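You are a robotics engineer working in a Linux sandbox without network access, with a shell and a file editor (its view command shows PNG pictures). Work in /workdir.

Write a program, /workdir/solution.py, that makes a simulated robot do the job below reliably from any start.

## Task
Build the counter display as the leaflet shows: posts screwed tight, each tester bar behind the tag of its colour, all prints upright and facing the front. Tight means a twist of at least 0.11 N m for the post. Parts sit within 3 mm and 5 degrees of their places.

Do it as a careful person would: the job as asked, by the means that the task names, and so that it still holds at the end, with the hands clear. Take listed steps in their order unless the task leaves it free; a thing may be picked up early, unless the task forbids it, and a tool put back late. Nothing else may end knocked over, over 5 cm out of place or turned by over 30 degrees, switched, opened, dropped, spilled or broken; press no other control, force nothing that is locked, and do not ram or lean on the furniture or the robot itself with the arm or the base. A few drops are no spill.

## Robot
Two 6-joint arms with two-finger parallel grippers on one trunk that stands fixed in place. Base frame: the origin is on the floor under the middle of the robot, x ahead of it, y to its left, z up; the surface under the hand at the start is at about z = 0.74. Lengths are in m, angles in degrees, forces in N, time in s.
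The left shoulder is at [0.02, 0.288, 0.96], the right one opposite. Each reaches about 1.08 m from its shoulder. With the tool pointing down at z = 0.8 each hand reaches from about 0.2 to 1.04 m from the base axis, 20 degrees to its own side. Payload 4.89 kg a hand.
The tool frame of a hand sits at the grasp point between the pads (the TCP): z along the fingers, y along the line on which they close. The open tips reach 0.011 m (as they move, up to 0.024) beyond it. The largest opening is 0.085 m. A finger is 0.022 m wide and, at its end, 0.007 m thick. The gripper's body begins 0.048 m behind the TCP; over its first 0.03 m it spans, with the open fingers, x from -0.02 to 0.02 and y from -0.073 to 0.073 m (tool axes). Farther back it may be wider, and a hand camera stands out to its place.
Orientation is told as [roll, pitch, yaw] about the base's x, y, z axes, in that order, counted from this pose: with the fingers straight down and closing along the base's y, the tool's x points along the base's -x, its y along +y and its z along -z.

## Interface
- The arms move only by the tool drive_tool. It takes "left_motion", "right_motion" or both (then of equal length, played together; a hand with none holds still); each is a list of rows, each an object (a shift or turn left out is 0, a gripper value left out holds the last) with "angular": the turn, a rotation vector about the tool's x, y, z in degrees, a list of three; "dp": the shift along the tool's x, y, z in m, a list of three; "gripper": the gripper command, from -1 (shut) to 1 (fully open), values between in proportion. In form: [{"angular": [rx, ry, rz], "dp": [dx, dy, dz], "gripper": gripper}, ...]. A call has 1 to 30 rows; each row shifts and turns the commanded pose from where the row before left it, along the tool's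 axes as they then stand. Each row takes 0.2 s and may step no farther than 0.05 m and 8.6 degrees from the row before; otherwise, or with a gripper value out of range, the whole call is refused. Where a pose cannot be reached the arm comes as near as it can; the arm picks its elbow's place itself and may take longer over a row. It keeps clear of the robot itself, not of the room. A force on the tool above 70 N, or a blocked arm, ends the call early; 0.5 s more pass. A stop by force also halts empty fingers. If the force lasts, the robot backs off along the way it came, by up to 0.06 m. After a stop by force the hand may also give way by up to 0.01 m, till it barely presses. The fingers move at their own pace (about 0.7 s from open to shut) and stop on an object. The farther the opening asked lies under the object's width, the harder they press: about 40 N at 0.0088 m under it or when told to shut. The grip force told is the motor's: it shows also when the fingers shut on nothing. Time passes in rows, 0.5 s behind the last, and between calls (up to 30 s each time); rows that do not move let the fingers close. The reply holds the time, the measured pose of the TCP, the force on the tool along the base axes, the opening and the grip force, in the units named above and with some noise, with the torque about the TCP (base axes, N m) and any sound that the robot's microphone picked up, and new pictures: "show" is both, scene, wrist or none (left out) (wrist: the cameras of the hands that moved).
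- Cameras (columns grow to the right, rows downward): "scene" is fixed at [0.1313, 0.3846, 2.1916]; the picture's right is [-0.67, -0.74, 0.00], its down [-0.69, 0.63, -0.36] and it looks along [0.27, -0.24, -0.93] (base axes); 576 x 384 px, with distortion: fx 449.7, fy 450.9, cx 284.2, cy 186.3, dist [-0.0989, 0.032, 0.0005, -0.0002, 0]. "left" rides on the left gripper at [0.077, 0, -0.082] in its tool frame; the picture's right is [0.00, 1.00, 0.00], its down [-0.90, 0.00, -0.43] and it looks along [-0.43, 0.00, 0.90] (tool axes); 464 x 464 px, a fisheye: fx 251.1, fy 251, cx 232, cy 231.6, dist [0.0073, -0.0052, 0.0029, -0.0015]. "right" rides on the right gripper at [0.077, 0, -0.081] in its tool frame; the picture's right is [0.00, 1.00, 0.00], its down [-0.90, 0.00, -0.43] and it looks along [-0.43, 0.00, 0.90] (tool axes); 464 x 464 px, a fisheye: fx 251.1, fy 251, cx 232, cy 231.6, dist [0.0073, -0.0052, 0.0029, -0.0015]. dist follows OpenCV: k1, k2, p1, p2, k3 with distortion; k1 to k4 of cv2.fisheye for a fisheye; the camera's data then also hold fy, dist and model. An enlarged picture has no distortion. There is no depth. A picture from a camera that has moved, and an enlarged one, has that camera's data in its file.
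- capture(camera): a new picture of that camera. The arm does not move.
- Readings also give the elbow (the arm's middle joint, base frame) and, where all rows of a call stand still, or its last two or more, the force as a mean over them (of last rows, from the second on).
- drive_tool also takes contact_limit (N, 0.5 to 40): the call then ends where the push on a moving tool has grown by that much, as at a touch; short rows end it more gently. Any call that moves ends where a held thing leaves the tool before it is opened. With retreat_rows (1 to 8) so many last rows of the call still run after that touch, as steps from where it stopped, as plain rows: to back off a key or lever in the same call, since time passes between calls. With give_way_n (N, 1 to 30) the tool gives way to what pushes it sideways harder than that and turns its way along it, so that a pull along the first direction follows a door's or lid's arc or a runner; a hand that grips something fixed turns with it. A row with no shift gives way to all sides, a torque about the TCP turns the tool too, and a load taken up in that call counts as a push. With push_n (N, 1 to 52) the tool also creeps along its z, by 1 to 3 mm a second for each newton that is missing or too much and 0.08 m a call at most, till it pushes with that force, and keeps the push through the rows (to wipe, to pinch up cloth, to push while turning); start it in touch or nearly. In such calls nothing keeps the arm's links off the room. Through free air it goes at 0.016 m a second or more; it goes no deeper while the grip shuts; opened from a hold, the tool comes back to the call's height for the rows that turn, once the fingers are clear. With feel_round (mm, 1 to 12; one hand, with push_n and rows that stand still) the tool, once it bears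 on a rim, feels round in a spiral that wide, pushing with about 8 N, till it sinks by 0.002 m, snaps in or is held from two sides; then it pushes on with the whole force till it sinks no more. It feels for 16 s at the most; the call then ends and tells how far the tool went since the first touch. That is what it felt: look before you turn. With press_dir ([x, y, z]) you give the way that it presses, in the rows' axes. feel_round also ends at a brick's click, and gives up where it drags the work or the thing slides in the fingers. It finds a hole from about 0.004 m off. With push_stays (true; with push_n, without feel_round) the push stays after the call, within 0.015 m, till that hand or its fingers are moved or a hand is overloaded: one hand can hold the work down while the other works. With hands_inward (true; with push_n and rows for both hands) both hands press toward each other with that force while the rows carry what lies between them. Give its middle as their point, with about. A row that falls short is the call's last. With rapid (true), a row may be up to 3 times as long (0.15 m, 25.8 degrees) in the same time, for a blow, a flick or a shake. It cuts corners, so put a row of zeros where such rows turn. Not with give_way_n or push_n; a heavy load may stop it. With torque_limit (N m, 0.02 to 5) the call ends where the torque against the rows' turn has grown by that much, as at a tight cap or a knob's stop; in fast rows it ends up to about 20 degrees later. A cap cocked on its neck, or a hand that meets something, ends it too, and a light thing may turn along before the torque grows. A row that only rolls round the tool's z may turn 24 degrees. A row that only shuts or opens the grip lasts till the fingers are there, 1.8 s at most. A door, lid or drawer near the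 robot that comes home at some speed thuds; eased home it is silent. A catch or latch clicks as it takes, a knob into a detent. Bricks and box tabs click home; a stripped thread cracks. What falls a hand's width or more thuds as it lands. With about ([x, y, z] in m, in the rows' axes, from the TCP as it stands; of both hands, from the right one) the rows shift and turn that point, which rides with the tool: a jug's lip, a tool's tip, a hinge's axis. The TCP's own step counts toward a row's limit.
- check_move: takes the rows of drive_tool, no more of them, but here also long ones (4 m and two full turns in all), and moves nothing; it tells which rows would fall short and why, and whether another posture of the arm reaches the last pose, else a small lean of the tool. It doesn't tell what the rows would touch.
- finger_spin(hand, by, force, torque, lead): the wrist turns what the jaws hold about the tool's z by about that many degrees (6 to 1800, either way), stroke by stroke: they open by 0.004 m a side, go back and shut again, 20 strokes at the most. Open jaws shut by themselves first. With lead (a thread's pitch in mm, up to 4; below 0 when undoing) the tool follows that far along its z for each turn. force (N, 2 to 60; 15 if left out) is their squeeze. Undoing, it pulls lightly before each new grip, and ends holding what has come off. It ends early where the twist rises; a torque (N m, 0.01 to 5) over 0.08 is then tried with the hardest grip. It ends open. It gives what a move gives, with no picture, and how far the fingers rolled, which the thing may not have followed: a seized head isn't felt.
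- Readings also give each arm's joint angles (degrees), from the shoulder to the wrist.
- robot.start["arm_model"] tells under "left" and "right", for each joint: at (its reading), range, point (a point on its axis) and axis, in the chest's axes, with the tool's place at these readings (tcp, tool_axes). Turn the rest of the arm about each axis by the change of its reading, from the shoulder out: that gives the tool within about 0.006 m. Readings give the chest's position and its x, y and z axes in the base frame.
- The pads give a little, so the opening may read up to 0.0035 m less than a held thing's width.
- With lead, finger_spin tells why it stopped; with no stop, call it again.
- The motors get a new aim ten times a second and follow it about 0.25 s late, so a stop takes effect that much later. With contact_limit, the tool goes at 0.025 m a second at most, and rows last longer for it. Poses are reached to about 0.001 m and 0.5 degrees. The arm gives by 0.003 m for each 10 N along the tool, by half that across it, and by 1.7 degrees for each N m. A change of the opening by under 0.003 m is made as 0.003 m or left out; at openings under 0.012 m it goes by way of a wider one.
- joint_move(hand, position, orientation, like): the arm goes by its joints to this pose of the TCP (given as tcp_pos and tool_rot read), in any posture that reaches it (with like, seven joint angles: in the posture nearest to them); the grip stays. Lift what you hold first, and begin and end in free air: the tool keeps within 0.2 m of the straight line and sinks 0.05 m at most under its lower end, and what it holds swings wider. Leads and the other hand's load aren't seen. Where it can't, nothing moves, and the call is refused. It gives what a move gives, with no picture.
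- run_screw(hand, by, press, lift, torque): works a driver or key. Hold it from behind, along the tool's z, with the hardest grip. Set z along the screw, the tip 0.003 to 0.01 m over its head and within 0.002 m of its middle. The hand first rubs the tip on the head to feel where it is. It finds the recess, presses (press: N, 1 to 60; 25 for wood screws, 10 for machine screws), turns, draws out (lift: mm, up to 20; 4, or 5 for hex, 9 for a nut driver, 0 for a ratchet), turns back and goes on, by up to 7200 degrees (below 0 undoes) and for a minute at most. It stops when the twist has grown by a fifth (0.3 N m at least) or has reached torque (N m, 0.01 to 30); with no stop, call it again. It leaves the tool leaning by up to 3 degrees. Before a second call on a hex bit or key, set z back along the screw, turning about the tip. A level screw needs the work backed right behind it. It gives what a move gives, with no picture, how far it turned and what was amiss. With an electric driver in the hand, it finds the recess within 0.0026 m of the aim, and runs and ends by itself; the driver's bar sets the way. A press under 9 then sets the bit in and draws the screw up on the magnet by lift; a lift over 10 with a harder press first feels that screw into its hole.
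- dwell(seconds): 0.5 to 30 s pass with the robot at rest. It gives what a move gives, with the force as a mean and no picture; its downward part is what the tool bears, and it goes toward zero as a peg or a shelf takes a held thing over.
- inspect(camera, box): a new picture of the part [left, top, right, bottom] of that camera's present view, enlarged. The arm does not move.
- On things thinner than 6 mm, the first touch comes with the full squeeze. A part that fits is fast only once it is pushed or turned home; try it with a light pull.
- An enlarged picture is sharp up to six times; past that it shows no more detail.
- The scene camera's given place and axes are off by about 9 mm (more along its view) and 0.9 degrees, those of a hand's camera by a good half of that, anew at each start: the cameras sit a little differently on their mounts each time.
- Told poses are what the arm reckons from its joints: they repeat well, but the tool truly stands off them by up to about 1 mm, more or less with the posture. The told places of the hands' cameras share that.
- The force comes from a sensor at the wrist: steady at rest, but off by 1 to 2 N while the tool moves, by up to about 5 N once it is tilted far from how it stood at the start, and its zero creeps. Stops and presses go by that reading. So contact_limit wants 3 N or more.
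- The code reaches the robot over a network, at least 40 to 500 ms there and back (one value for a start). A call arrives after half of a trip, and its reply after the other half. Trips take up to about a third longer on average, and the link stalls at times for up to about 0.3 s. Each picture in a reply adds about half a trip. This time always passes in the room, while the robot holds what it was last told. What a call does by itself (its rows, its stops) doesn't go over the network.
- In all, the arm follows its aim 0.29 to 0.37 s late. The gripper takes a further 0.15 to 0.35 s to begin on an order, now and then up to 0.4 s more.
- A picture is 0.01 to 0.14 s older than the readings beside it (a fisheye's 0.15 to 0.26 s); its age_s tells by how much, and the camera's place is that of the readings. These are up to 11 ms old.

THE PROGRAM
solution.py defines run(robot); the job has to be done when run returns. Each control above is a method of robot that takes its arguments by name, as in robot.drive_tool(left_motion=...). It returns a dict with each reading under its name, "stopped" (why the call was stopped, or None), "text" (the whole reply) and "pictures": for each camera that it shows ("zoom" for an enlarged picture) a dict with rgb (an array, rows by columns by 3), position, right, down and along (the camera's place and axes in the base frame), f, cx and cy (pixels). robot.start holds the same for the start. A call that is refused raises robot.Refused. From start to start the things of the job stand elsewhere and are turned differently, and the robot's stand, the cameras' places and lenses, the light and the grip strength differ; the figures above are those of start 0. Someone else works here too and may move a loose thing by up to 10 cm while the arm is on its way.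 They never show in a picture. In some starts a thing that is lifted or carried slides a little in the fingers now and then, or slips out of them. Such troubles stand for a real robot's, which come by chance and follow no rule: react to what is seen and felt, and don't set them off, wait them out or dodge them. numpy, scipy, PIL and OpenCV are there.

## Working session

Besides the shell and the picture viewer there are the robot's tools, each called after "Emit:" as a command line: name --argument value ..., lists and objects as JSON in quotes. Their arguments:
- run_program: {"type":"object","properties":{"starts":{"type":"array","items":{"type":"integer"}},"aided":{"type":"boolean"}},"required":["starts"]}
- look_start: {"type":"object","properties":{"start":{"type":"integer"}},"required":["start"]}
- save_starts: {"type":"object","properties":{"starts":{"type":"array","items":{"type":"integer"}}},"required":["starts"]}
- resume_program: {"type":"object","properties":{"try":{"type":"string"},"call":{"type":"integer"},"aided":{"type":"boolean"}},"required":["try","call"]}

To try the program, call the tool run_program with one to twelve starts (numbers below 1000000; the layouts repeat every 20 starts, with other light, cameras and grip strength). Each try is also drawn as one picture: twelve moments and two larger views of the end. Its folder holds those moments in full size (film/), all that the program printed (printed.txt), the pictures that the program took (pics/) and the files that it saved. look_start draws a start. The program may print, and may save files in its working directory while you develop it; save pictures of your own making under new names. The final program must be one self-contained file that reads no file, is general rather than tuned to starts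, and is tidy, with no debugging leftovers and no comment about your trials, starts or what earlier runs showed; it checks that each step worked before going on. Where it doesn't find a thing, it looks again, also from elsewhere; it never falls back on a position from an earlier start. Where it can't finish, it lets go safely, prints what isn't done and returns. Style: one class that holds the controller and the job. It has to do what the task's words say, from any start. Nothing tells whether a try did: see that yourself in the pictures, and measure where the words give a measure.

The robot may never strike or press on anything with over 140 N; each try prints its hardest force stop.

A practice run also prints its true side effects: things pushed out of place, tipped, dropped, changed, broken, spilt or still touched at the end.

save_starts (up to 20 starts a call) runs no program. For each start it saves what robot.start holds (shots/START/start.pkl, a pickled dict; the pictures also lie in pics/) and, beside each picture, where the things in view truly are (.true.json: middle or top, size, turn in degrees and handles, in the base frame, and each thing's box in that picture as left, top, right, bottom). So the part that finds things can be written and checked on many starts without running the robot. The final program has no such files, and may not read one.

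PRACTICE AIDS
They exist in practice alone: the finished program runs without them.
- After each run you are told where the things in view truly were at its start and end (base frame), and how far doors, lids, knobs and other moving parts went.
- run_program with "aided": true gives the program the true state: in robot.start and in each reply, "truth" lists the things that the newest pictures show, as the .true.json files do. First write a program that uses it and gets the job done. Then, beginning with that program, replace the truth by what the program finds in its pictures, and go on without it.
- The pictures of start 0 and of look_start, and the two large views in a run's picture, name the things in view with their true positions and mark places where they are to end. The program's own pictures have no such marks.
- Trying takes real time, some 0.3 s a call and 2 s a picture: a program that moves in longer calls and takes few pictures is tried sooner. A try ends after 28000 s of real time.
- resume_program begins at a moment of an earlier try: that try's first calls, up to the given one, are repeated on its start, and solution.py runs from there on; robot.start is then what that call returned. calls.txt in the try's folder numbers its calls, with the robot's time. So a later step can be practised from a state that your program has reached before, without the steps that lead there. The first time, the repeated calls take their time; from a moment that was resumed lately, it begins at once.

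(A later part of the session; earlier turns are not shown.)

```bash
cd /workdir; cat src/c_vision.py src/d_fit.py
```

```text
    # ------------------------------------------------------------------ seeing

    def view_of(self, hand, picture):
        """A picture with its camera, its colours and the distances to its edges by direction."""
        rgb = picture["rgb"].astype(np.float32)
        view = Record(hand=hand, tool=self.tool(hand), width=self.width(hand), rgb=cv2.GaussianBlur(rgb, (0, 0), 0.7),
                      told=from_axes(*(picture[key] for key in ("right", "down", "along", "position"))),
                      focal=np.array([picture["f"], picture.get("fy", picture["f"])]),
                      centre=np.array([picture["cx"], picture["cy"]]), limit=np.array(rgb.shape[1::-1]) - 1,
                      lens=[*picture["dist"][3::-1], 1] if picture.get("model") == "fisheye" else None)
        view.raw = picture  #DEV
        first = self.first_view.setdefault(hand, view)
        view.tool = view.told @ inverse(first.told) @ first.tool
        view.camera = self.camera(view, self.mount[hand])
        skew = inverse(self.tool(hand)) @ view.tool
        self.skew[hand], self.aim[hand] = self.skew[hand] @ skew, self.aim[hand] @ skew
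        across = (np.stack(np.meshgrid(*[np.arange(1.5, n, 4) for n in view.limit]), -1) - view.centre) / view.focal
        radius = np.linalg.norm(across, axis=2, keepdims=True)
        view.rays = unit(np.dstack([across, radius / np.tan(radius) if view.lens else np.ones_like(radius)]))

        tone = np.log(view.rgb + 25)
        slopes = np.stack([cv2.Sobel(tone, cv2.CV_32F, *order) / 8 for order in ((1, 0), (0, 1))])
        channel = (slopes ** 2).sum(0).argmax(2)
        dx, dy = np.take_along_axis(slopes, channel[None, ..., None], 3)[..., 0]
        view.faint = max(0.012, 2.2 * np.median(np.hypot(dx, dy)))
        edges = cv2.Canny(*(np.int16(d / view.faint * 100) for d in (dx, dy)), 100, 160, L2gradient=True) > 0
        direction = np.arctan2(dy, dx)
        view.edge_distance = np.stack([
            cv2.distanceTransform(np.uint8(~edges | (np.abs(np.sin(direction - k * np.pi / 8)) > 0.35)), cv2.DIST_L2, 3)
            for k in range(8)])

        red, green, blue = np.log(cv2.GaussianBlur(rgb, (0, 0), 1.2) + 4).transpose(2, 0, 1)
        hues = np.dstack([red - green, blue - green, green])
        if hand not in self.wood:
            below = hues[1::4, 1::4][(view.rays @ view.camera[:3, :3].T)[..., 2] < -0.6]
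            bright = below[below[:, 2] > np.median(below[:, 2])]
            warmth = bright[:, 0] - bright[:, 1]
            self.wood[hand] = np.median(bright[warmth > np.percentile(warmth, 65)], axis=0)
        view.hues, view.likeness = hues - self.wood[hand], {}
        return view

    def camera(self, view, mount):
        return view.tool @ mount @ inverse(view.tool) @ view.told

    def photograph(self, hand, points=None):
        """A picture from where the hand is, enlarged on these points if they are given."""
        if points is not None:
            first = self.first_view[hand]
            pixels = project(first, points, self.tool(hand) @ inverse(first.tool) @ self.camera(first, self.mount[hand]))[0]
            low, high = np.clip([pixels.min(0) - 12, pixels.max(0) + 12], 0, first.limit)
            side = max((high - low).max(), 90)
            if side < 260:
                corner = np.clip((low + high - side) / 2, 0, first.limit - side)
                box = [int(v) for v in (*corner, *(corner + side))]
                return self.view_of(hand, self.robot.inspect(camera=hand, box=box)["pictures"]["zoom"])
        return self.view_of(hand, self.robot.capture(camera=hand)["pictures"][hand])

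    def viewpoints(self, hand, points, distance, count, facing=None, views=()):
        """So many pictures of these points from different directions, the first from above or nearest to an axis."""
        self.park(OTHER[hand])
        target = (points.min(0) + points.max(0)) / 2
        leans = np.vstack([0 * Z] + [lean * DEG * ring(8) for lean in (15, 28, 40)])
        poses = (frame(turn=leans)[:, None] @ frame(turn=np.arange(12)[:, None] * 30 * DEG * Z) @ DOWN).reshape(-1, 4, 4)
        poses[:, :3, 3] = target - poses[:, :3, :3] @ (LENS + distance * unit(Z - 0.15 * X))
        poses = poses[(self.clearance(hand, poses, self.width(hand), self.surroundings(hand)) > 0.025)
                      & (np.abs(self.arm(hand, poses)[1]) < 115 * DEG)]

        def turns(pose):
            return Rotation.from_matrix(poses[:, :3, :3] @ pose[:3, :3].T).magnitude()

        views = list(views)
        while len(views) < count and len(poses):
            cost = (2 * np.linalg.norm(poses[:, :3, 3] - self.tool(hand)[:3, 3], axis=1)
                    + 0.4 * turns(self.tool(hand)) + (3 if views else 8) * (1 + poses[:, 2, 2]))
            if facing is not None:
                sight = poses[:, :3, :3] @ unit(Z - 0.15 * X)
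                cost -= (2 if views else 10) * np.where(facing[0], sight[:, 0], np.abs(sight @ facing))
            if views:
                cost += 9 * np.any([turns(view.tool) < 5 * DEG for view in views], axis=0)
                cost -= np.min([(0.2 + 0.3 * count) * np.minimum(turns(view.tool), 1.3)
                                + 4 * np.minimum(np.linalg.norm(poses[:, :3, 2] - view.tool[:3, 2], axis=1), 0.45)
                                for view in views], axis=0)
            self.travel(hand, *poses[cost.argsort()[:40:5]])
            views.append(self.photograph(hand, points))
        return views

    # ------------------------------------------------------------------ fitting shapes to pictures

    def likeness(self, view, colour):
        """How much each pixel looks like this colour, from 0 to 1."""
        if colour not in view.likeness:
            near, far, slack, dark, light = COLOURS[colour]
            offset, run = view.hues[..., :2] - near, np.subtract(far, near)
            share = np.clip(offset @ run / (run @ run), 0, 1)
            miss = ((offset - share[..., None] * run) ** 2).sum(2) / slack ** 2
            tone = view.hues[..., 2]
            view.likeness[colour] = np.exp(-0.5 * (miss + ((tone - np.clip(tone, dark, light)) / 0.2) ** 2))
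        return view.likeness[colour]

    def others(self, part, *ignored):
        """Boxes of the things whose places are known, but for this one, its members and those named."""
        return self.placed_boxes([t for t in self.things if not any(t is own for own in (part, *part.members, *ignored))])

    def sights(self, views, part):
        """The views, each with a coarse map of how far it sees before the gripper or a thing other than the part."""
        result = []
        for view in views:
            held, (poses, half) = self.held[view.hand], gripper_boxes(view.width)
            known = self.others(part, held) + ([self.load(held, view.tool @ held.hold)] if held and held is not part else [])
            eye, rays = view.camera[:3, 3], view.rays @ view.camera[:3, :3].T
            depth = np.float32(9 * (view.rays[..., 2] > np.cos(61 * DEG)))
            for pose, size in zip(*joined(known + [(view.tool @ poses[:-1], half[:-1])])):
                away, reach = np.linalg.norm(pose[:3, 3] - eye), np.linalg.norm(size)
                near = rays @ (pose[:3, 3] - eye) > (np.sqrt(away ** 2 - reach ** 2) if away > reach else -1)
                depth[near] = np.minimum(depth[near], ray_box(eye, rays[near], pose, size))
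            result.append((view, cv2.erode(depth, np.ones((2, 2)), anchor=(0, 0))))
        return result

    def sample(self, sight, points):
        """Pixels of points, their rows and columns, their distances, and which are in free view."""
        view, depth = sight
        pixels, distance = project(view, points)
        column, row = np.moveaxis(np.clip(pixels + 0.5, 0, view.limit).astype(int), -1, 0)
        inside = ((pixels > 3) & (pixels < view.limit - 3)).all(-1)
        return pixels, (row, column), distance, inside & (depth[row // 4, column // 4] > distance - 0.003)

    def unhidden(self, shape, pose, eye):
        """Which of a shape's edge samples the shape's other pieces don't hide."""
        points = outline(shape, pose, eye)[0]
        free = np.ones(len(points), bool)
        for index, (box, half) in enumerate(zip(*shape.boxes)):
            hidden = ray_box(points, unit(eye - points), pose @ box, half - 0.3 * MM) < np.inf
            free &= ~hidden | (shape.owner == index)
        return free

    def colour_fit(self, part, poses, sights, chosen=slice(None)):
        """For each pose, how well the part's faces show their colours."""
        shape, match, seen = part.shape, 0, 0
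        spots = carry(poses, shape.spot[chosen])
        facing = shape.facing[chosen] @ np.swapaxes(poses[:, :3, :3], 1, 2)
        for sight in sights:
            view = sight[0]
            _, at, distance, free = self.sample(sight, spots)
            weight = free * np.maximum(((view.camera[:3, 3] - spots) * facing).sum(-1) / distance, 0)
            for colour in set(shape.colour[chosen]):
                image = self.likeness(view, part.colour if colour == "own" else colour)
                match = match + (weight * (shape.colour[chosen] == colour) * image[at]).sum(1)
            seen = seen + weight.sum(1)
        return match / (seen + 0.01 * len(spots[0]))

    def rate(self, part, poses, sights, blur, count=None, like=None, coloured=True):
        """For each pose, from 0 to 1, how well the pictures show the part there, give or take the blur.

        Where all poses are like a given one, hidden edges don't count, and those of a rare direction count more.
        """
        shape, edge, seen, halo, rims = part.shape, 0, 0, 0, 1e-6
        for sight in sights:
            view, eye = sight[0], sight[0].camera[:3, 3]
            points, along, out, shows, rim = outline(shape, poses, eye, count)
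            pixels, at, distance, free = self.sample(sight, points)
            if like is not None:
                free &= self.unhidden(shape, like, eye)[:count]
            run = project(view, points + MM * along)[0] - pixels
            direction = np.round(np.arctan2(run[..., 0], -run[..., 1]) * 8 / np.pi).astype(int) % 8
            scale = view.focal[0] / distance
            weight = (shows & free) * np.minimum(np.linalg.norm(run, axis=-1) / (MM * scale), 1)
            weight *= np.where(rim, 1, 0.5)
            if like is not None:
                crowd = np.bincount(direction[0], weight[0], 8) @ np.cos((np.arange(8)[:, None] - direction[0]) * np.pi / 8) ** 8
                rarity = 1 / (crowd + 0.1 * weight[0].sum() + 1)
                weight = weight * rarity * weight[0].sum() / (weight[0] @ rarity + 1e-9)
            miss = view.edge_distance[(direction, *at)] / np.maximum(blur * scale, 1.2)
            edge, seen = edge + (weight * np.exp(-0.5 * miss ** 2)).sum(1), seen + weight.sum(1)
            beside = self.sample(sight, points + (0.003 + blur) * out)[1]
            weight = weight * (rim & (shape.owner[:count] >= 0))
            halo = halo + (weight * (1 - self.likeness(view, part.colour or shape.colour[0])[beside])).sum(1)
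            rims = rims + weight.sum(1)
        edge = edge / (seen + 0.025 * len(sights) * min(points.shape[1], 400))
        if not coloured:
            return 0.75 * edge
        colour = self.colour_fit(part, poses, sights, slice(count))
        self.terms = edge, colour, halo / rims, seen / points.shape[1] / len(sights)  #DEV
        return edge * (0.3 + 0.7 * np.sqrt(colour)) * (0.7 + 0.3 * halo / rims)

    def varied(self, pose, pivot, changes):
        """The pose, shifted and turned by rows of six numbers along and about the pivot's axes."""
        return pivot @ frame(changes[..., :3], changes[..., 3:]) @ inverse(pivot) @ pose

    def climb(self, part, pose, sights, pivot, spread, rounds=5):
        """The best pose round the given one, by random samples that draw ever closer together."""
        best, spread = np.zeros((1, 6)), np.array(spread, float)
        blur = max(spread[:3].max(), spread[3:].max() * part.shape.size / 3) / 2
        for _ in range(rounds):
            tried = best[self.random.integers(len(best), size=250)] + self.random.normal(size=(250, 6)) * spread
            tried = np.vstack([best, tried])
            scores = self.rate(part, self.varied(pose, pivot, tried), sights, min(blur, 0.005), 140,
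                               self.varied(pose, pivot, best[0]))
            best = tried[np.argsort(-scores)[:8]]
            spread, blur = spread * 0.55, blur * 0.6
        return self.varied(pose, pivot, best[0])

    def edge_matches(self, shape, pose, sight, reach):
        """Points of the shape, the picture's edges within so many pixels of them, and the edges' normals."""
        view, eye = sight[0], sight[0].camera[:3, 3]
        points, along, _, shows, _ = outline(shape, pose, eye)
        pixels, _, distance, free = self.sample(sight, points)
        run = project(view, points + MM * along)[0] - pixels
        keep = (shows & free & self.unhidden(shape, pose, eye)
                & (np.linalg.norm(run, axis=1) > 0.3 * MM * view.focal[0] / distance))
        points, pixels, run = points[keep], pixels[keep], unit(run[keep])
        normal = run[:, ::-1] * (1, -1)
        if not keep.any():
            return np.zeros((0, 3)), pixels, normal
        steps = np.arange(-reach - 1, reach + 1.1, 0.5)
        profile = np.mean([cv2.remap(view.rgb, np.float32((pixels + k * run)[:, None] + steps[:, None] * normal[:, None]),
                                     None, cv2.INTER_CUBIC) for k in (-1.5, 0, 1.5)], axis=0)
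        slope = np.linalg.norm(profile[:, 2:] - profile[:, :-2], axis=2)
        before, here, after = slope[:, :-2], slope[:, 1:-1], slope[:, 2:]
        peaks = (here >= before) & (here > after) & (here > view.faint * (profile.mean((1, 2))[:, None] + 25))
        best = np.arange(len(points)), (np.sqrt(here) * peaks * np.exp(-(steps[2:-2] / reach) ** 2)).argmax(1)
        offset = steps[2:-2][best[1]] + 0.25 * (before - after)[best] / np.minimum(before - 2 * here + after, -1e-6)[best]
        found = peaks[best]
        return carry(inverse(pose), points[found]), (pixels + offset[:, None] * normal)[found], normal[found]

    def solve(self, misses, start):
        """Robust least squares of misses in pixels, each unknown being expected at 0 give or take 1."""
        x = np.array(start, float)
        for _ in range(4):
            miss = misses(x)
            slopes = np.stack([(misses(x + step) - miss) / 0.01 for step in 0.01 * np.eye(len(x))], 1)
            weighted = slopes.T / (1 + (miss / 0.6) ** 2)
            x -= np.linalg.solve(weighted @ slopes + np.eye(len(x)), weighted @ miss + x)
        return x

    def polish(self, part, pose, sights, pivot, spread, reaches=(3, 2, 2)):
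        """The pose, expected within the spread of the given one, that puts the edges on the pictures' own."""
        x = np.zeros(6)
        for reach in reaches:
            matches = [self.edge_matches(part.shape, self.varied(pose, pivot, x * spread), s, reach) for s in sights]

            def misses(x):
                moved = self.varied(pose, pivot, x * spread)
                return np.concatenate([((project(view, carry(moved, points))[0] - pixels) * normals).sum(1)
                                       for (view, _), (points, pixels, normals) in zip(sights, matches)])
            x = self.solve(misses, x)
        return self.varied(pose, pivot, x * spread)

    def score(self, part, pose, sights, coloured=True):
        return self.rate(part, pose[None], sights, 0.5 * MM, None, pose, coloured)[0]

    def middle(self, part, pose=None):
        return carry(part.pose if pose is None else pose, part.shape.middle[None])[0]

    def refine(self, part, pose, sights, pivot, near, far, sinks=()):
        """The pose and its score: the farther from the given one, the better it has to fit. Sinking costs least."""
        starts = [pose] + [self.climb(part, pose, sights, pivot, far * np.repeat([1, turn], 3)) for turn in (0, 1)]
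        starts += [self.climb(part, frame(-sink * Z) @ pose, sights, pivot, near / 2, 3) for sink in sinks]
        fits = [self.polish(part, start, sights, pivot, near) for start in starts]

        def worth(fit):
            shift = (self.middle(part, fit) - self.middle(part, pose)) / MM
            sunk = max(-shift[2], 0) * bool(sinks)
            aside = np.linalg.norm(shift + sunk * Z)
            return (self.score(part, fit, sights, False) - 0.04 * aside ** 2 / (4 + aside) - 0.002 * sunk
                    - 0.007 * min(sunk, 3) - 0.75 * np.linalg.norm(difference(pose, fit)[1]))

        best = max(fits, key=worth)
        return best, self.score(part, best, sights)

    def settle(self, part, pose, sights, shift, turn, lift=1.0, lean=0.2):
        """Refines the pose of a part at rest, known to so many millimetres and degrees; gives its score too."""
        pivot = frame(carry(pose, part.shape.middle[None] * (1, 1, 0))[0])
        far = np.array([shift * MM, shift * MM, lift * MM, lean * DEG, lean * DEG, turn * DEG])
        return self.refine(part, pose, sights, pivot, np.minimum(far, np.repeat([0.002, 1.5 * DEG], 3)), far)

    def guesses(self, part, sights, area, rest):
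        """Poses on a grid over the area, turned every way, where the pictures show the part's colour."""
        shape = part.shape
        pitch = 0.003 if shape.size < 0.1 else 0.005
        grid = np.stack(np.meshgrid(np.arange(*area[:2], pitch), np.arange(*area[2:], pitch), [0]), -1).reshape(-1, 3)
        rest = frame(-self.middle(part, rest) * (1, 1, 0)) @ rest
        spots = carry(rest, shape.spot)
        radius = np.linalg.norm(spots[:, :2], axis=1)
        core = spots[radius < radius.min() + 0.012][:10]
        alike, seen = 0, 0.5
        for sight in sights:
            _, at, distance, free = self.sample(sight, grid[:, None] + core)
            image = np.max([self.likeness(sight[0], part.colour or colour) for colour in set(shape.colour)], axis=0)
            span = int(shape.size * sight[0].focal[0] / np.median(distance)) + 1
            image = cv2.dilate(image, np.ones((5, 5))) * (1 - 0.7 * cv2.blur(image, (span, span)))
            alike, seen = alike + (image[at] * free).sum(1), seen + free.sum(1)
        places = grid[np.argsort(-alike / seen)[:min(3000, (alike / seen > 0.2).sum() + 1)]]
        turns = 1 if radius.max() < 0.012 else int(shape.size * 180) + 12
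        return (frame(places)[:, None] @ frame(turn=np.arange(turns)[:, None] / turns * 2 * np.pi * Z) @ rest).reshape(-1, 4, 4)

    def shortlist(self, part, poses, sights, lift, lean, allowed=lambda poses: poses):
        """Out of many rough poses, the three different ones that fit best when improved by so much lift and lean."""
        poses = best_of(poses, 6000, lambda some: self.rate(part, some, sights, 0.004, 30))
        poses = allowed(best_of(poses, 3000, lambda some: self.rate(part, some, sights, 0.003, 90)))
        spread, found = [0.003, 0.003, lift * MM, lean * DEG, lean * DEG, 0.008 / part.shape.size], []
        while len(poses) and len(found) < 10:
            pose = self.climb(part, poses[0], sights, frame(self.middle(part, poses[0])), spread, 3)
            found.append((pose, self.rate(part, pose[None], sights, 1.5 * MM, like=pose)[0]))
            poses = poses[self.apart(part, poses, poses[0]) > 0.012]
        return [pose for pose, _ in sorted(found, key=lambda entry: -entry[1])[:3]]

    def flips(self, part, pose):
        """The pose, and the part in the same spot but half round each of its axes."""
        return self.varied(pose, pose @ frame(part.shape.middle), np.pi * np.array([[0, 0, 0, *axis] for axis in (0 * Z, Z, Y, X)]))

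    def legibility(self, part, pose, sight):
        """Above 0 if a picture shows the part's print where this pose has it, below 0 if it shows something else."""
        view, total = sight[0], 0
        for x, least, *patches in PRINTS[part.kind]:
            tones, share = [], min(2.5 * np.sign(x) * pose[:3, 0] @ unit(view.camera[:3, 3] - self.middle(part, pose)), 1)
            for ranges in patches:
                points = np.vstack([np.mgrid[x:x + 1, y0:y1:9j, z0:z1:6j].reshape(3, -1).T for y0, y1, z0, z1 in ranges])
                _, at, _, free = self.sample(sight, carry(pose, points * MM))
                tones.append(np.log(view.rgb[at][free] + 10))
                share *= free.mean()
            if share > 0.2:
                ink, ground = (np.linalg.norm(tone - np.median(tones[1], axis=0), axis=1) for tone in tones)
                total += 2 * share * ((ink[:, None] > np.maximum(ground, 0.33)).mean() - least)
        return total

    def read_print(self, part, views):
        """Adds what the pictures tell to the odds of each flip; tells whether the part is noted the right way round."""
        if part.kind not in PRINTS:
            return True
        flips, sights = self.flips(part, part.pose), self.sights(views, part)
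        part.odds += [sum(self.legibility(part, pose, sight) for sight in sights) for pose in flips]
        best = part.odds.argmax()
        self.log("  print", part.name, part.odds.round(2))  #DEV
        part.pose, part.odds = flips[best], part.odds[np.arange(4) ^ best] - part.odds[best]
        return best == 0

    def doubt(self, part, pose):
        """What a fit loses for lying where the part was sought in vain."""
        return 0.06 * sum(np.linalg.norm(self.middle(part, pose) - spot) < 0.012 for spot in part.doubts)

    def search(self, part, views, area, astray):
        """The best pose and its score for a part in an area (x and y range), in its stand or astray."""
        known, sights, rests = self.others(part), self.sights(views, part), self.rests(part, astray)

        def vacant(poses, slack=0.006):
            if not known or part.kind == "base":
                return poses
            return poses[box_gaps(poses[:, None] @ part.shape.boxes[0], part.shape.boxes[1], *joined(known)).min(1) > -slack]

        poses = best_of(np.concatenate([self.guesses(part, sights, area, rest) for rest in rests]),
                        60000 if part.shape.size < 0.1 else 25000, lambda some: self.colour_fit(part, some, sights, slice(14)))
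        lift, lean, result = 3 if astray or part.kind == "base" else 1, 2.5 * (part.kind in ("header", "shelf")), (None, 0)
        for pose in self.shortlist(part, poses, sights, lift, lean, vacant):
            for flipped in self.flips(part, pose)[:3]:
                if any(flipped[2, :3] @ rest[2, :3] > 0.9 for rest in rests):
                    fit, score = self.settle(part, flipped, sights, 1.5, 1, lift / 2, max(lean, 0.1))
                    score -= self.doubt(part, fit)
                    sunk = part.kind != "base" and carry(fit, part.shape.corners)[:, 2].min() < self.table - 0.007
                    if score > result[1] and len(vacant(fit[None], 0.003)) and not sunk:
                        result = fit, score
        return result

    def apart(self, part, poses, pose):
        """The farthest that a corner of the part moves between each of the poses and the one."""
        corners = part.shape.corners * ((0, 0, 1) if part.kind == "post" else 1)
        return np.linalg.norm(carry(poses, corners) - carry(pose, corners), axis=-1).max(-1)

    def calibrate(self, hand, count):
        """Finds how the hand's camera really sits on its mount, from several views of the base."""
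        base = self.base
        views = self.viewpoints(hand, carry(base.pose, base.shape.corners), 0.35, count)
        self.keep("calibrate", views)  #DEV
        sights, matches = self.sights(views, base), []
        for sight in sights:
            pose, score = self.settle(base, base.pose, [sight], 7, 1, lift=6, lean=0.5)
            if score > 0.35:
                matches.append((sight[0], *self.edge_matches(base.shape, pose, sight, 2)))
        if len(matches) < 3:
            return False

        def unknowns(x):
            return (self.varied(self.mount[hand], frame(LENS), x[:6] * np.repeat([0.005, 0.6 * DEG], 3)),
                    self.varied(base.pose, frame(base.pose[:3, 3]), x[6:] * [0.02, 0.02, 0.005, 0, 0, 3 * DEG]))

        def misses(x):
            mount, pose = unknowns(x)
            return np.concatenate([((project(view, carry(pose, points), self.camera(view, mount))[0] - pixels) * normals).sum(1)
                                   for view, points, pixels, normals in matches])
        x = np.zeros(12)
        for _ in range(4):
            x = self.solve(misses, x)
        self.log("  calibrated", hand, x.round(2), np.median(np.abs(misses(x))).round(3), unknowns(x)[1][:3, 3].round(4))  #DEV
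        if np.median(np.abs(misses(x))) > 0.3:
            return False
        self.mount[hand], base.pose = unknowns(x)
        self.table = base.pose[2, 3]
        return True
```

```bash
cd /workdir; sed -n 316,362p src/a_head.py; cat src/e_find.py src/e_trace.py
```

```text
        middle = limits[0].mean(1)
        knots = (np.array(pillow)[:, :3] - middle) * (sx, sy, sz) + middle
        for start, end, (*_, radius) in zip(knots, knots[1:], pillow):
            along = unit(end - start)
            out, up = unit(np.cross(along, Z)) * sx * sy, unit(np.cross(X, along)) * sy * sz
            edges += [(point - radius * (out + up), along, up, out, radius, int(radius < 2))
                      for point in spaced(start, end, 3)]
            if start[1] and sz > 0:
                edges += [(point - 2 * out, Z, before, out, 2, 1)
                          for point in spaced(start * (1, 1, 0) + 6 * Z, start - 6 * Z)[::2]]
            before = out
        fin = middle + sy * limits[1, 1, 1] * Y
        edges += [(fin + (sx + 2) * sz * z * Z, Z, unit(X + 0.1 * sy * Y), unit(0.1 * sy * Y - X), 0, 1) for z in (6, 9)]
    for x, *course in prints:
        corners, legible = np.array([(x, y, z) for y, z in zip(course[::2], course[1::2])]), unit(np.sign(x) * X - 0.4 * Z)
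        for start, end in zip(corners, corners[1:]):
            edges += [(point, unit(end - start), legible, legible, 0, -1) for point in spaced(start, end, 2)]
    for x, y, z, radius in holes:
        edges += [((x, y, z) + radius * out, np.cross(Z, out), Z, -out, 0, -1) for out in ring(8)]

    return packed(edges, skin, limits)


def packed(edges, skin, limits):
    """A shape in metres, its samples shuffled so that any first few stand for the whole."""
    order = np.random.default_rng(0).permutation
    point, along, first, second, radius, owner = map(np.array, zip(*[edges[i] for i in order(len(edges))]))
    spot, facing, colour = map(np.array, zip(*[skin[i] for i in order(len(skin))[:120]]))
    corners = np.array(list(itertools.chain(*[itertools.product(*limit) for limit in limits]))) * MM
    return Record(point=point * MM, along=along, first=first, second=second, radius=radius * MM, owner=owner,
                  spot=spot * MM, facing=facing, colour=colour, boxes=boxes_of(limits), corners=corners,
                  middle=(corners.min(0) + corners.max(0)) / 2, size=np.linalg.norm(np.ptp(corners, axis=0)),
                  edges=edges, skin=skin, limits=limits)


def assemble(pieces):
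    """One shape out of several, each with its shift, without the samples that lie under another piece."""
    edges, skin, limits = [], [], []
    for shape, shift in pieces:
        edges += [(point + shift, *rest, own + len(limits) * (own >= 0)) for point, *rest, own in shape.edges]
        skin += [(point + shift, *rest) for point, *rest in shape.skin]
        limits += list(shape.limits + np.array(shift)[:, None])
    low, high = np.array(limits).transpose(2, 0, 1)

    def covered(point):
        return ((low[:, :2] < point[:2]).all(1) & (point[:2] < high[:, :2]).all(1) & (point[2] < low[:, 2] + 13)).any()


    # ------------------------------------------------------------------ finding things

    def rests(self, part, astray):
        """The part's poses at rest: upright in its stand or, astray, any way up on the table or a board."""
        poses = frame(turn=np.array([0 * Z] + LYING[part.kind] * astray) * DEG)
        level = self.table + (0 if part.kind == "base" else 0.004 if astray else 0.009)
        poses[:, 2, 3] = level - carry(poses, part.shape.corners)[..., 2].min(1)
        return poses

    def corners_of(self, area, height=0.02):
        return np.array(list(itertools.product(area[:2], area[2:], [self.table + height])))

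    def look_over(self, area, count, height=0.02):
        """Pictures of a stretch (x and y range) at a height over the table, taken by the nearer free hand."""
        points = self.corners_of(area, height)
        nearer = "left" if points[:, 1].mean() > 0 else "right"
        hand = OTHER[nearer] if self.held[nearer] else nearer
        self.grip(hand, 0.085)
        views = self.viewpoints(hand, points, 0.2 + 0.4 * np.ptp(points, axis=0).max(), count)
        self.keep("over", views, area=area)  #DEV
        return views

    def seen_as(self, part):
        """What is fitted to the pictures for a part: the base counts as one with the frame built on it."""
        self.built.pose = self.base.pose
        return self.built if part is self.base else part

    def pick_out(self, part, views, area):
        """Finds the part in pictures of an area: by its fellows, in any stand or astray. Tells whether it is there."""
        model, best, examined = self.seen_as(part), (None, FOUND), []
        searches = [(area, False)] * (part.kind != "header") + [(area, True)]
        fellows = np.array([p.pose for p in self.things if p.kind == part.kind and not (p.lost or p.placed)])
        if len(fellows) > 1:
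            spots = fellows[:, :2, 3]
            searches.insert(0, (np.ravel([spots.min(0) - 0.07, spots.max(0) + 0.07], "F"), False))

        def likely(pose, astray):
            """What a pose gains for standing upright, and more so in one row with the fellows."""
            steps = inverse(fellows) @ pose if len(fellows) else np.zeros((0, 4, 4))
            in_row = (np.abs(steps[:, 0, 0]) > np.cos(5 * DEG)) & (np.abs(steps[:, 1:3, 3]).max(1) < 0.007)
            return 0 if astray else 0.3 if in_row.sum() > 1 else 0.06

        for where, astray in searches if views else ():
            pose, score = self.search(model, views, where, astray)
            self.log("  search %s %.2f" % (part.name, score), self.brief(part, pose))  #DEV
            if score < MAYBE or any(np.linalg.norm(self.middle(model, pose) - spot) < 0.004 for spot in examined):
                continue
            examined.append(self.middle(model, pose))
            if astray or score + likely(pose, astray) < SURE:
                where = square(self.middle(model, pose), 0.01 + model.shape.size / 3)
                pose, score = self.search(model, self.look_over(where, 2) or views, where, astray)
                self.log("  closer %s %.2f" % (part.name, score), self.brief(part, pose))  #DEV
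            if score > MAYBE and score + likely(pose, astray) > best[1]:
                best = pose, score + likely(pose, astray)
            if best[1] > SURE:
                break
        if best[0] is not None:
            self.put(part, best[0] @ frame(turn=np.pi * Z * (part.kind in ("tag", "bar") and best[0][0, 0] < 0)))
            part.lost, part.odds = False, np.array([0, -0.2, -0.3, -0.3])
        return not part.lost

    def put(self, part, pose):
        """Notes a part's pose; what has been placed on it goes along."""
        for other in self.things:
            if other.placed and other.carrier is part:
                self.put(other, pose @ inverse(part.pose) @ other.pose)
        part.pose = pose

    def find_base(self):
        """Finds the base, and by it how both cameras sit and where the room ends."""
        base, area = self.base, np.array([0.3, 1.0, -0.4, 0.5])
        self.unseen = [boxes_of([(0, 2, -2, 2, 0, self.table + 0.22)], 1)]
        views = list(self.first_view.values())
        for shift in (0, 0.1, -0.1, 0.2, None):
            pose, score = max((self.search(base, [view], area, False) for view in views),
                              key=lambda fit: fit[1], default=(None, 0))
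            self.log("  base %.2f" % score, self.brief(base, pose))  #DEV
            if score > SURE:
                break
            if shift is None:
                raise RuntimeError("the base is nowhere to be seen")
            views = self.look_over(np.array([0.4, 0.9, shift - 0.2, shift + 0.3]), 1)
        base.pose, base.lost, origin = pose, False, frame(pose[:3, 3])
        self.wall = origin[1, 3] + KEEP_OUT[0][2] * MM
        keep_out, unseen = boxes_of(KEEP_OUT), boxes_of([(-400, 400, -600, 600, 0, 110), (-400, 400, -600, -300, 0, 220)])
        self.room[1:] = [(origin @ keep_out[0], keep_out[1])]
        self.unseen = [(origin @ unseen[0], unseen[1])]
        for hand in SIDE:
            for attempt in range(4):
                if self.calibrate(hand, 4 + attempt):
                    break
                self.locate(base)
            else:
                raise RuntimeError(f"the {hand} camera doesn't show the base clearly")

    def sweep(self, parts, first):
        """Looks for these parts zone by zone: at first each only where it is likely, else everywhere."""
        for zone, kinds in ZONES:
            missing = [p for p in parts if p.lost and (p.kind in kinds or not first)]
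            if missing:
                area = np.multiply(zone, MM) + np.repeat(self.base.pose[:2, 3], 2)
                views = self.look_over(area, 3 if first else 4)
                for part in sorted(missing, key=lambda p: -p.shape.size):
                    self.pick_out(part, views, area)

    def survey(self):
        """Finds all the parts."""
        for first in (True, False):
            self.sweep(self.things[1:], first)
        racked = [(p.pose, *boxes_of([RACKS[p.kind]])) for p in self.things if p.kind in RACKS and not p.lost]
        self.unseen, self.racks = [], [(pose @ box, half) for pose, box, half in racked if pose[2, 2] > 0.9]

    def locate(self, part):
        """Finds a part again that isn't where it was, first nearby and then all over the table."""
        part.lost, unseen = True, self.unseen
        shape, middle = self.seen_as(part).shape, self.middle(self.base if part.pose is None else part)
        top = self.table + np.ptp(shape.corners[:, 2]) + 0.01
        self.unseen = unseen + [boxes_of([(*square(middle, 0.1 + shape.size / 2), 0, top)], 1)]
        try:
            if part.before and self.trace(part):
                return
            for reach in (0.12, 0.2):
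                if self.pick_out(part, self.look_over(square(middle, reach + shape.size / 6), 3), square(middle, reach)):
                    return
            if self.DROP: raise RuntimeError("nowhere")  #DEV
            if part is not self.base:
                self.sweep([part], False)
        finally:
            self.unseen = unseen
        if part.lost:
            raise RuntimeError(f"the {part.name} is nowhere to be seen")

    def close_views(self, hand, points):
        """A wide picture and one enlarged on those of the points that lie nearest to the tool's axis."""
        tool = self.tool(hand)
        local = np.clip(carry(inverse(tool), points), (-0.06, -0.045, 0), (0.055, 0.045, 1))
        return [self.photograph(hand), self.photograph(hand, carry(tool, local))]

    def follow(self, part, views):
        """Updates the pose of a part at rest from close pictures; tells whether they show it."""
        model, loose = self.seen_as(part), (part.askew or part.kind in ("header", "shelf")) and not part.placed
        pose, score = self.settle(model, part.pose, self.sights(views, model), 3, 1.5, 1.3, 1 if loose else 0.2)
        found = score > (MAYBE if loose and part.askew else SEEN)
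        self.log("  follow %s %.2f" % (part.name, score), self.change(part, part.pose, pose), self.error(part, pose))  #DEV
        if found:
            self.put(part, pose)
        return found

    def follow_hold(self, part, views):
        """Updates how the part sits between the pads; tells whether the pictures show it there."""
        tool = views[-1].tool
        near = np.array([1.5 * MM, 0.8 * MM, 1.5 * MM, 0.4 * DEG, 1.5 * DEG, 0.4 * DEG])
        sinks = [sink * MM for sink in (3, 6, 9, 13, 17, 21, 25) if sink * MM < 0.2 * part.shape.size]
        pose, score = self.refine(part, tool @ part.hold, self.sights(views, part), tool @ frame(0.015 * Z),
                                  near, near * (2, 1, 2, 1, 4, 1), sinks)
        self.log("  hold %s %.2f" % (part.name, score), self.change(part, part.pose, pose), self.error(part, pose))  #DEV
        if score > MAYBE:
            part.pose, part.hold = pose, inverse(tool) @ pose
        return score > MAYBE

    # ------------------------------------------------------------------ tracing a part that has fallen

    def watch(self, part):
        """Takes overviews of the part's way to its place, to compare with if it should fall."""
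        ends = np.array([self.middle(part), self.middle(part, self.place(part))])[:, :2]
        area = np.ravel([ends.min(0) - 0.13, ends.max(0) + 0.13], "F")
        part.before = Record(pose=part.pose, area=area, views=self.look_over(area, 3))

    def look_again(self, before):
        """Takes the same overviews anew."""
        views = []
        for view in before.views:
            self.park(OTHER[view.hand])
            self.grip(view.hand, 0.085)
            self.travel(view.hand, view.tool)
            views.append(self.photograph(view.hand, self.corners_of(before.area)))
        return views

    def novelty(self, old, new):
        """How much each pixel of a picture differs from an older one, from 0 to 1."""
        rays = new.rays @ new.camera[:3, :3].T
        floor = new.camera[:3, 3] + rays * (new.camera[2, 3] - self.table) / np.maximum(-rays[..., 2:], 0.3)
        warp = cv2.resize(np.float32(project(old, floor)[0]), new.hues.shape[1::-1])
        then, around = cv2.remap(old.hues, warp, None, cv2.INTER_LINEAR), np.ones((3, 3))
        then += np.median(new.hues - then, axis=(0, 1))
        excess = (new.hues - np.clip(new.hues, cv2.erode(then, around), cv2.dilate(then, around))) / (0.05, 0.05, 0.22)
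        return 1 - np.exp(-(excess ** 2).sum(2))

    def unmoved(self, part, views):
        """Whether the overviews are as before where the part stood then."""
        changes = []
        for old, sight in zip(part.before.views, self.sights(views, part)):
            _, at, _, free = self.sample(sight, carry(part.before.pose, part.shape.spot))
            changes.extend(self.novelty(old, sight[0])[at][free])
        self.log("  unmoved", len(changes), np.mean(changes).round(2))  #DEV
        return len(changes) > 50 and np.mean(changes) < 0.2 and not self.doubt(part, part.before.pose)

    def new_space(self, part, views):
        """Cells over the table, and how surely each holds something new; NaN where too few pictures show it."""
        x0, x1, y0, y1 = part.before.area + (-0.15, 0.15, -0.15, 0.15)
        cells = np.moveaxis(np.mgrid[x0:x1:CELL, y0:y1:CELL, self.table + CELL / 2:self.table + 0.33:CELL], 0, -1)
        least, seen = np.ones(cells.shape[:3]), 0
        for old, sight in zip(part.before.views, self.sights(views, part)):
            _, at, _, free = self.sample(sight, cells)
            vacated = np.zeros(old.rgb.shape[:2], np.uint8)
            for corners in carry(part.before.pose, part.shape.corners).reshape(-1, 8, 3):
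                cv2.fillConvexPoly(vacated, cv2.convexHull(np.int32(project(sight[0], corners)[0].round())), 1)
            free &= cv2.dilate(vacated, np.ones((7, 7)))[at] == 0
            novelty = np.where(free, self.novelty(old, sight[0])[at], np.nan)
            least, seen = np.fmin(least, novelty), seen + np.isfinite(novelty)
        return cells, np.where((seen > 1) | (least < 0.3), least, np.nan)

    def filling(self, part, origin, space, lump):
        """Poses, turned any way, in which the part fills a lump of the new space."""
        shape, pick = part.shape, self.random.integers
        space = np.pad(ndimage.maximum_filter(np.nan_to_num(space, nan=0.5), 2), 1)
        probes = np.concatenate([shape.spot[:20], shape.point[:20]])

        def fill(poses, step=1):
            index = np.clip((carry(poses, probes[::step]) - origin) / CELL + 2, 0, np.array(space.shape) - 1)
            return space[tuple(np.moveaxis(index.astype(int), -1, 0))].mean(1)

        yaws = frame(turn=np.arange(90)[:, None] * 4 * DEG * Z)
        level = (yaws[:, None] @ frame(turn=np.array([0 * Z, 90 * X, -90 * X, 90 * Y, -90 * Y, 180 * Y]) * DEG)).reshape(-1, 4, 4)
        result = []
        for turns in (level, frame(turn=Rotation.random(20000, random_state=self.random).as_rotvec())):
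            poses = turns[pick(len(turns), size=600000)]
            poses[:, :3, 3] = 0
            anchors = carry(poses, shape.spot[pick(len(shape.spot), size=(len(poses), 1))])[:, 0]
            poses[:, :3, 3] = lump[pick(len(lump), size=len(poses))] - anchors
            poses = best_of(best_of(poses, 40000, lambda some: fill(some, 4)), 6000, fill)
            for spread in (0.005, 0.003):
                steps = self.random.normal(size=(2, 12, len(poses), 3)) * spread
                middle = frame(shape.middle)
                tried = poses @ middle @ frame(steps[0], steps[1] * 2 / shape.size * (turns is not level)) @ inverse(middle)
                poses = tried[np.argmax([fill(some) for some in tried], axis=0), np.arange(len(poses))]
                result.append(poses)
        return np.concatenate(result), fill

    def upset(self, part, pose):
        """From 0 to 1, how far a pose is turned from the part's last known one."""
        kept = (pose[:3, :3] * part.pose[:3, :3]).sum(0)
        return (1 - kept[2]) / 2 if part.kind == "post" else (3 - kept.sum()) / 4

    def fit_lump(self, part, views, origin, space, lump):
        """The part's best pose in a lump of the new space, and its score."""
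        sights, (poses, fill) = self.sights(views, part), self.filling(part, origin, space, lump)
        lean, fits = min(0.008 / part.shape.size / DEG, 6), []
        for pose in self.shortlist(part, poses, sights, 3, lean):
            for flipped in self.flips(part, pose):
                fit, score = self.settle(part, flipped, sights, 1.5, lean / 2, 1.5, lean / 2)
                fits.append((fit, score * (0.5 + 0.5 * fill(fit[None])[0]) - self.doubt(part, fit)))
        return max(fits, key=lambda fit: fit[1] - (0.12 if part.kind == "shelf" else 0.05) * self.upset(part, fit[0]))

    def lumps(self, part, cells, space):
        """The few largest lumps of new space, as their cells."""
        solid = space > 0.6
        labels = ndimage.label(ndimage.maximum_filter(solid, 4))[0] * solid
        sizes = np.bincount(labels[solid], minlength=1)
        least = 20 + 0.05 * np.prod(2 * part.shape.boxes[1] / CELL, axis=1).sum()
        return [cells[labels == label] for label in np.argsort(-sizes)[:3] if sizes[label] > least]

    def trace(self, part):
        """Finds the part, however it lies, where the overviews have changed. Tells whether it is there."""
        overviews, unseen, best = self.look_again(part.before), self.unseen, (None, MAYBE, [])
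        self.keep("before", part.before.views, part=part.name, pose=part.before.pose, area=part.before.area)  #DEV
        self.keep("again", overviews, part=part.name)  #DEV
        if self.unmoved(part, overviews):
            part.pose, part.lost = part.before.pose, False
            return True
        cells, space = self.new_space(part, overviews)
        lumps = self.lumps(part, cells, space)
        self.unseen = [boxes_of([np.ravel([lump.min(0), lump.max(0)], "F")], 1) for lump in lumps]
        for lump in lumps:
            middle = (lump.min(0) + lump.max(0)) / 2
            views = self.look_over(square(middle, 0.02 + part.shape.size / 2), 4, middle[2] - self.table)
            pose, score = self.fit_lump(part, views or overviews, cells[0, 0, 0], space, lump)
            self.log("  trace %s %.2f" % (part.name, score), len(lump), self.brief(part, pose), self.error(part, pose))  #DEV
            best = max(best, (pose, score, views), key=lambda fit: fit[1])
            if best[1] > SEEN:
                break
        self.unseen = unseen
        if best[0] is not None:
            part.odds = np.array([-0.3 * self.upset(part, pose) for pose in self.flips(part, best[0])])
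            part.pose, part.lost, part.askew = best[0], False, True
            self.read_print(part, best[2])
        return not part.lost
```

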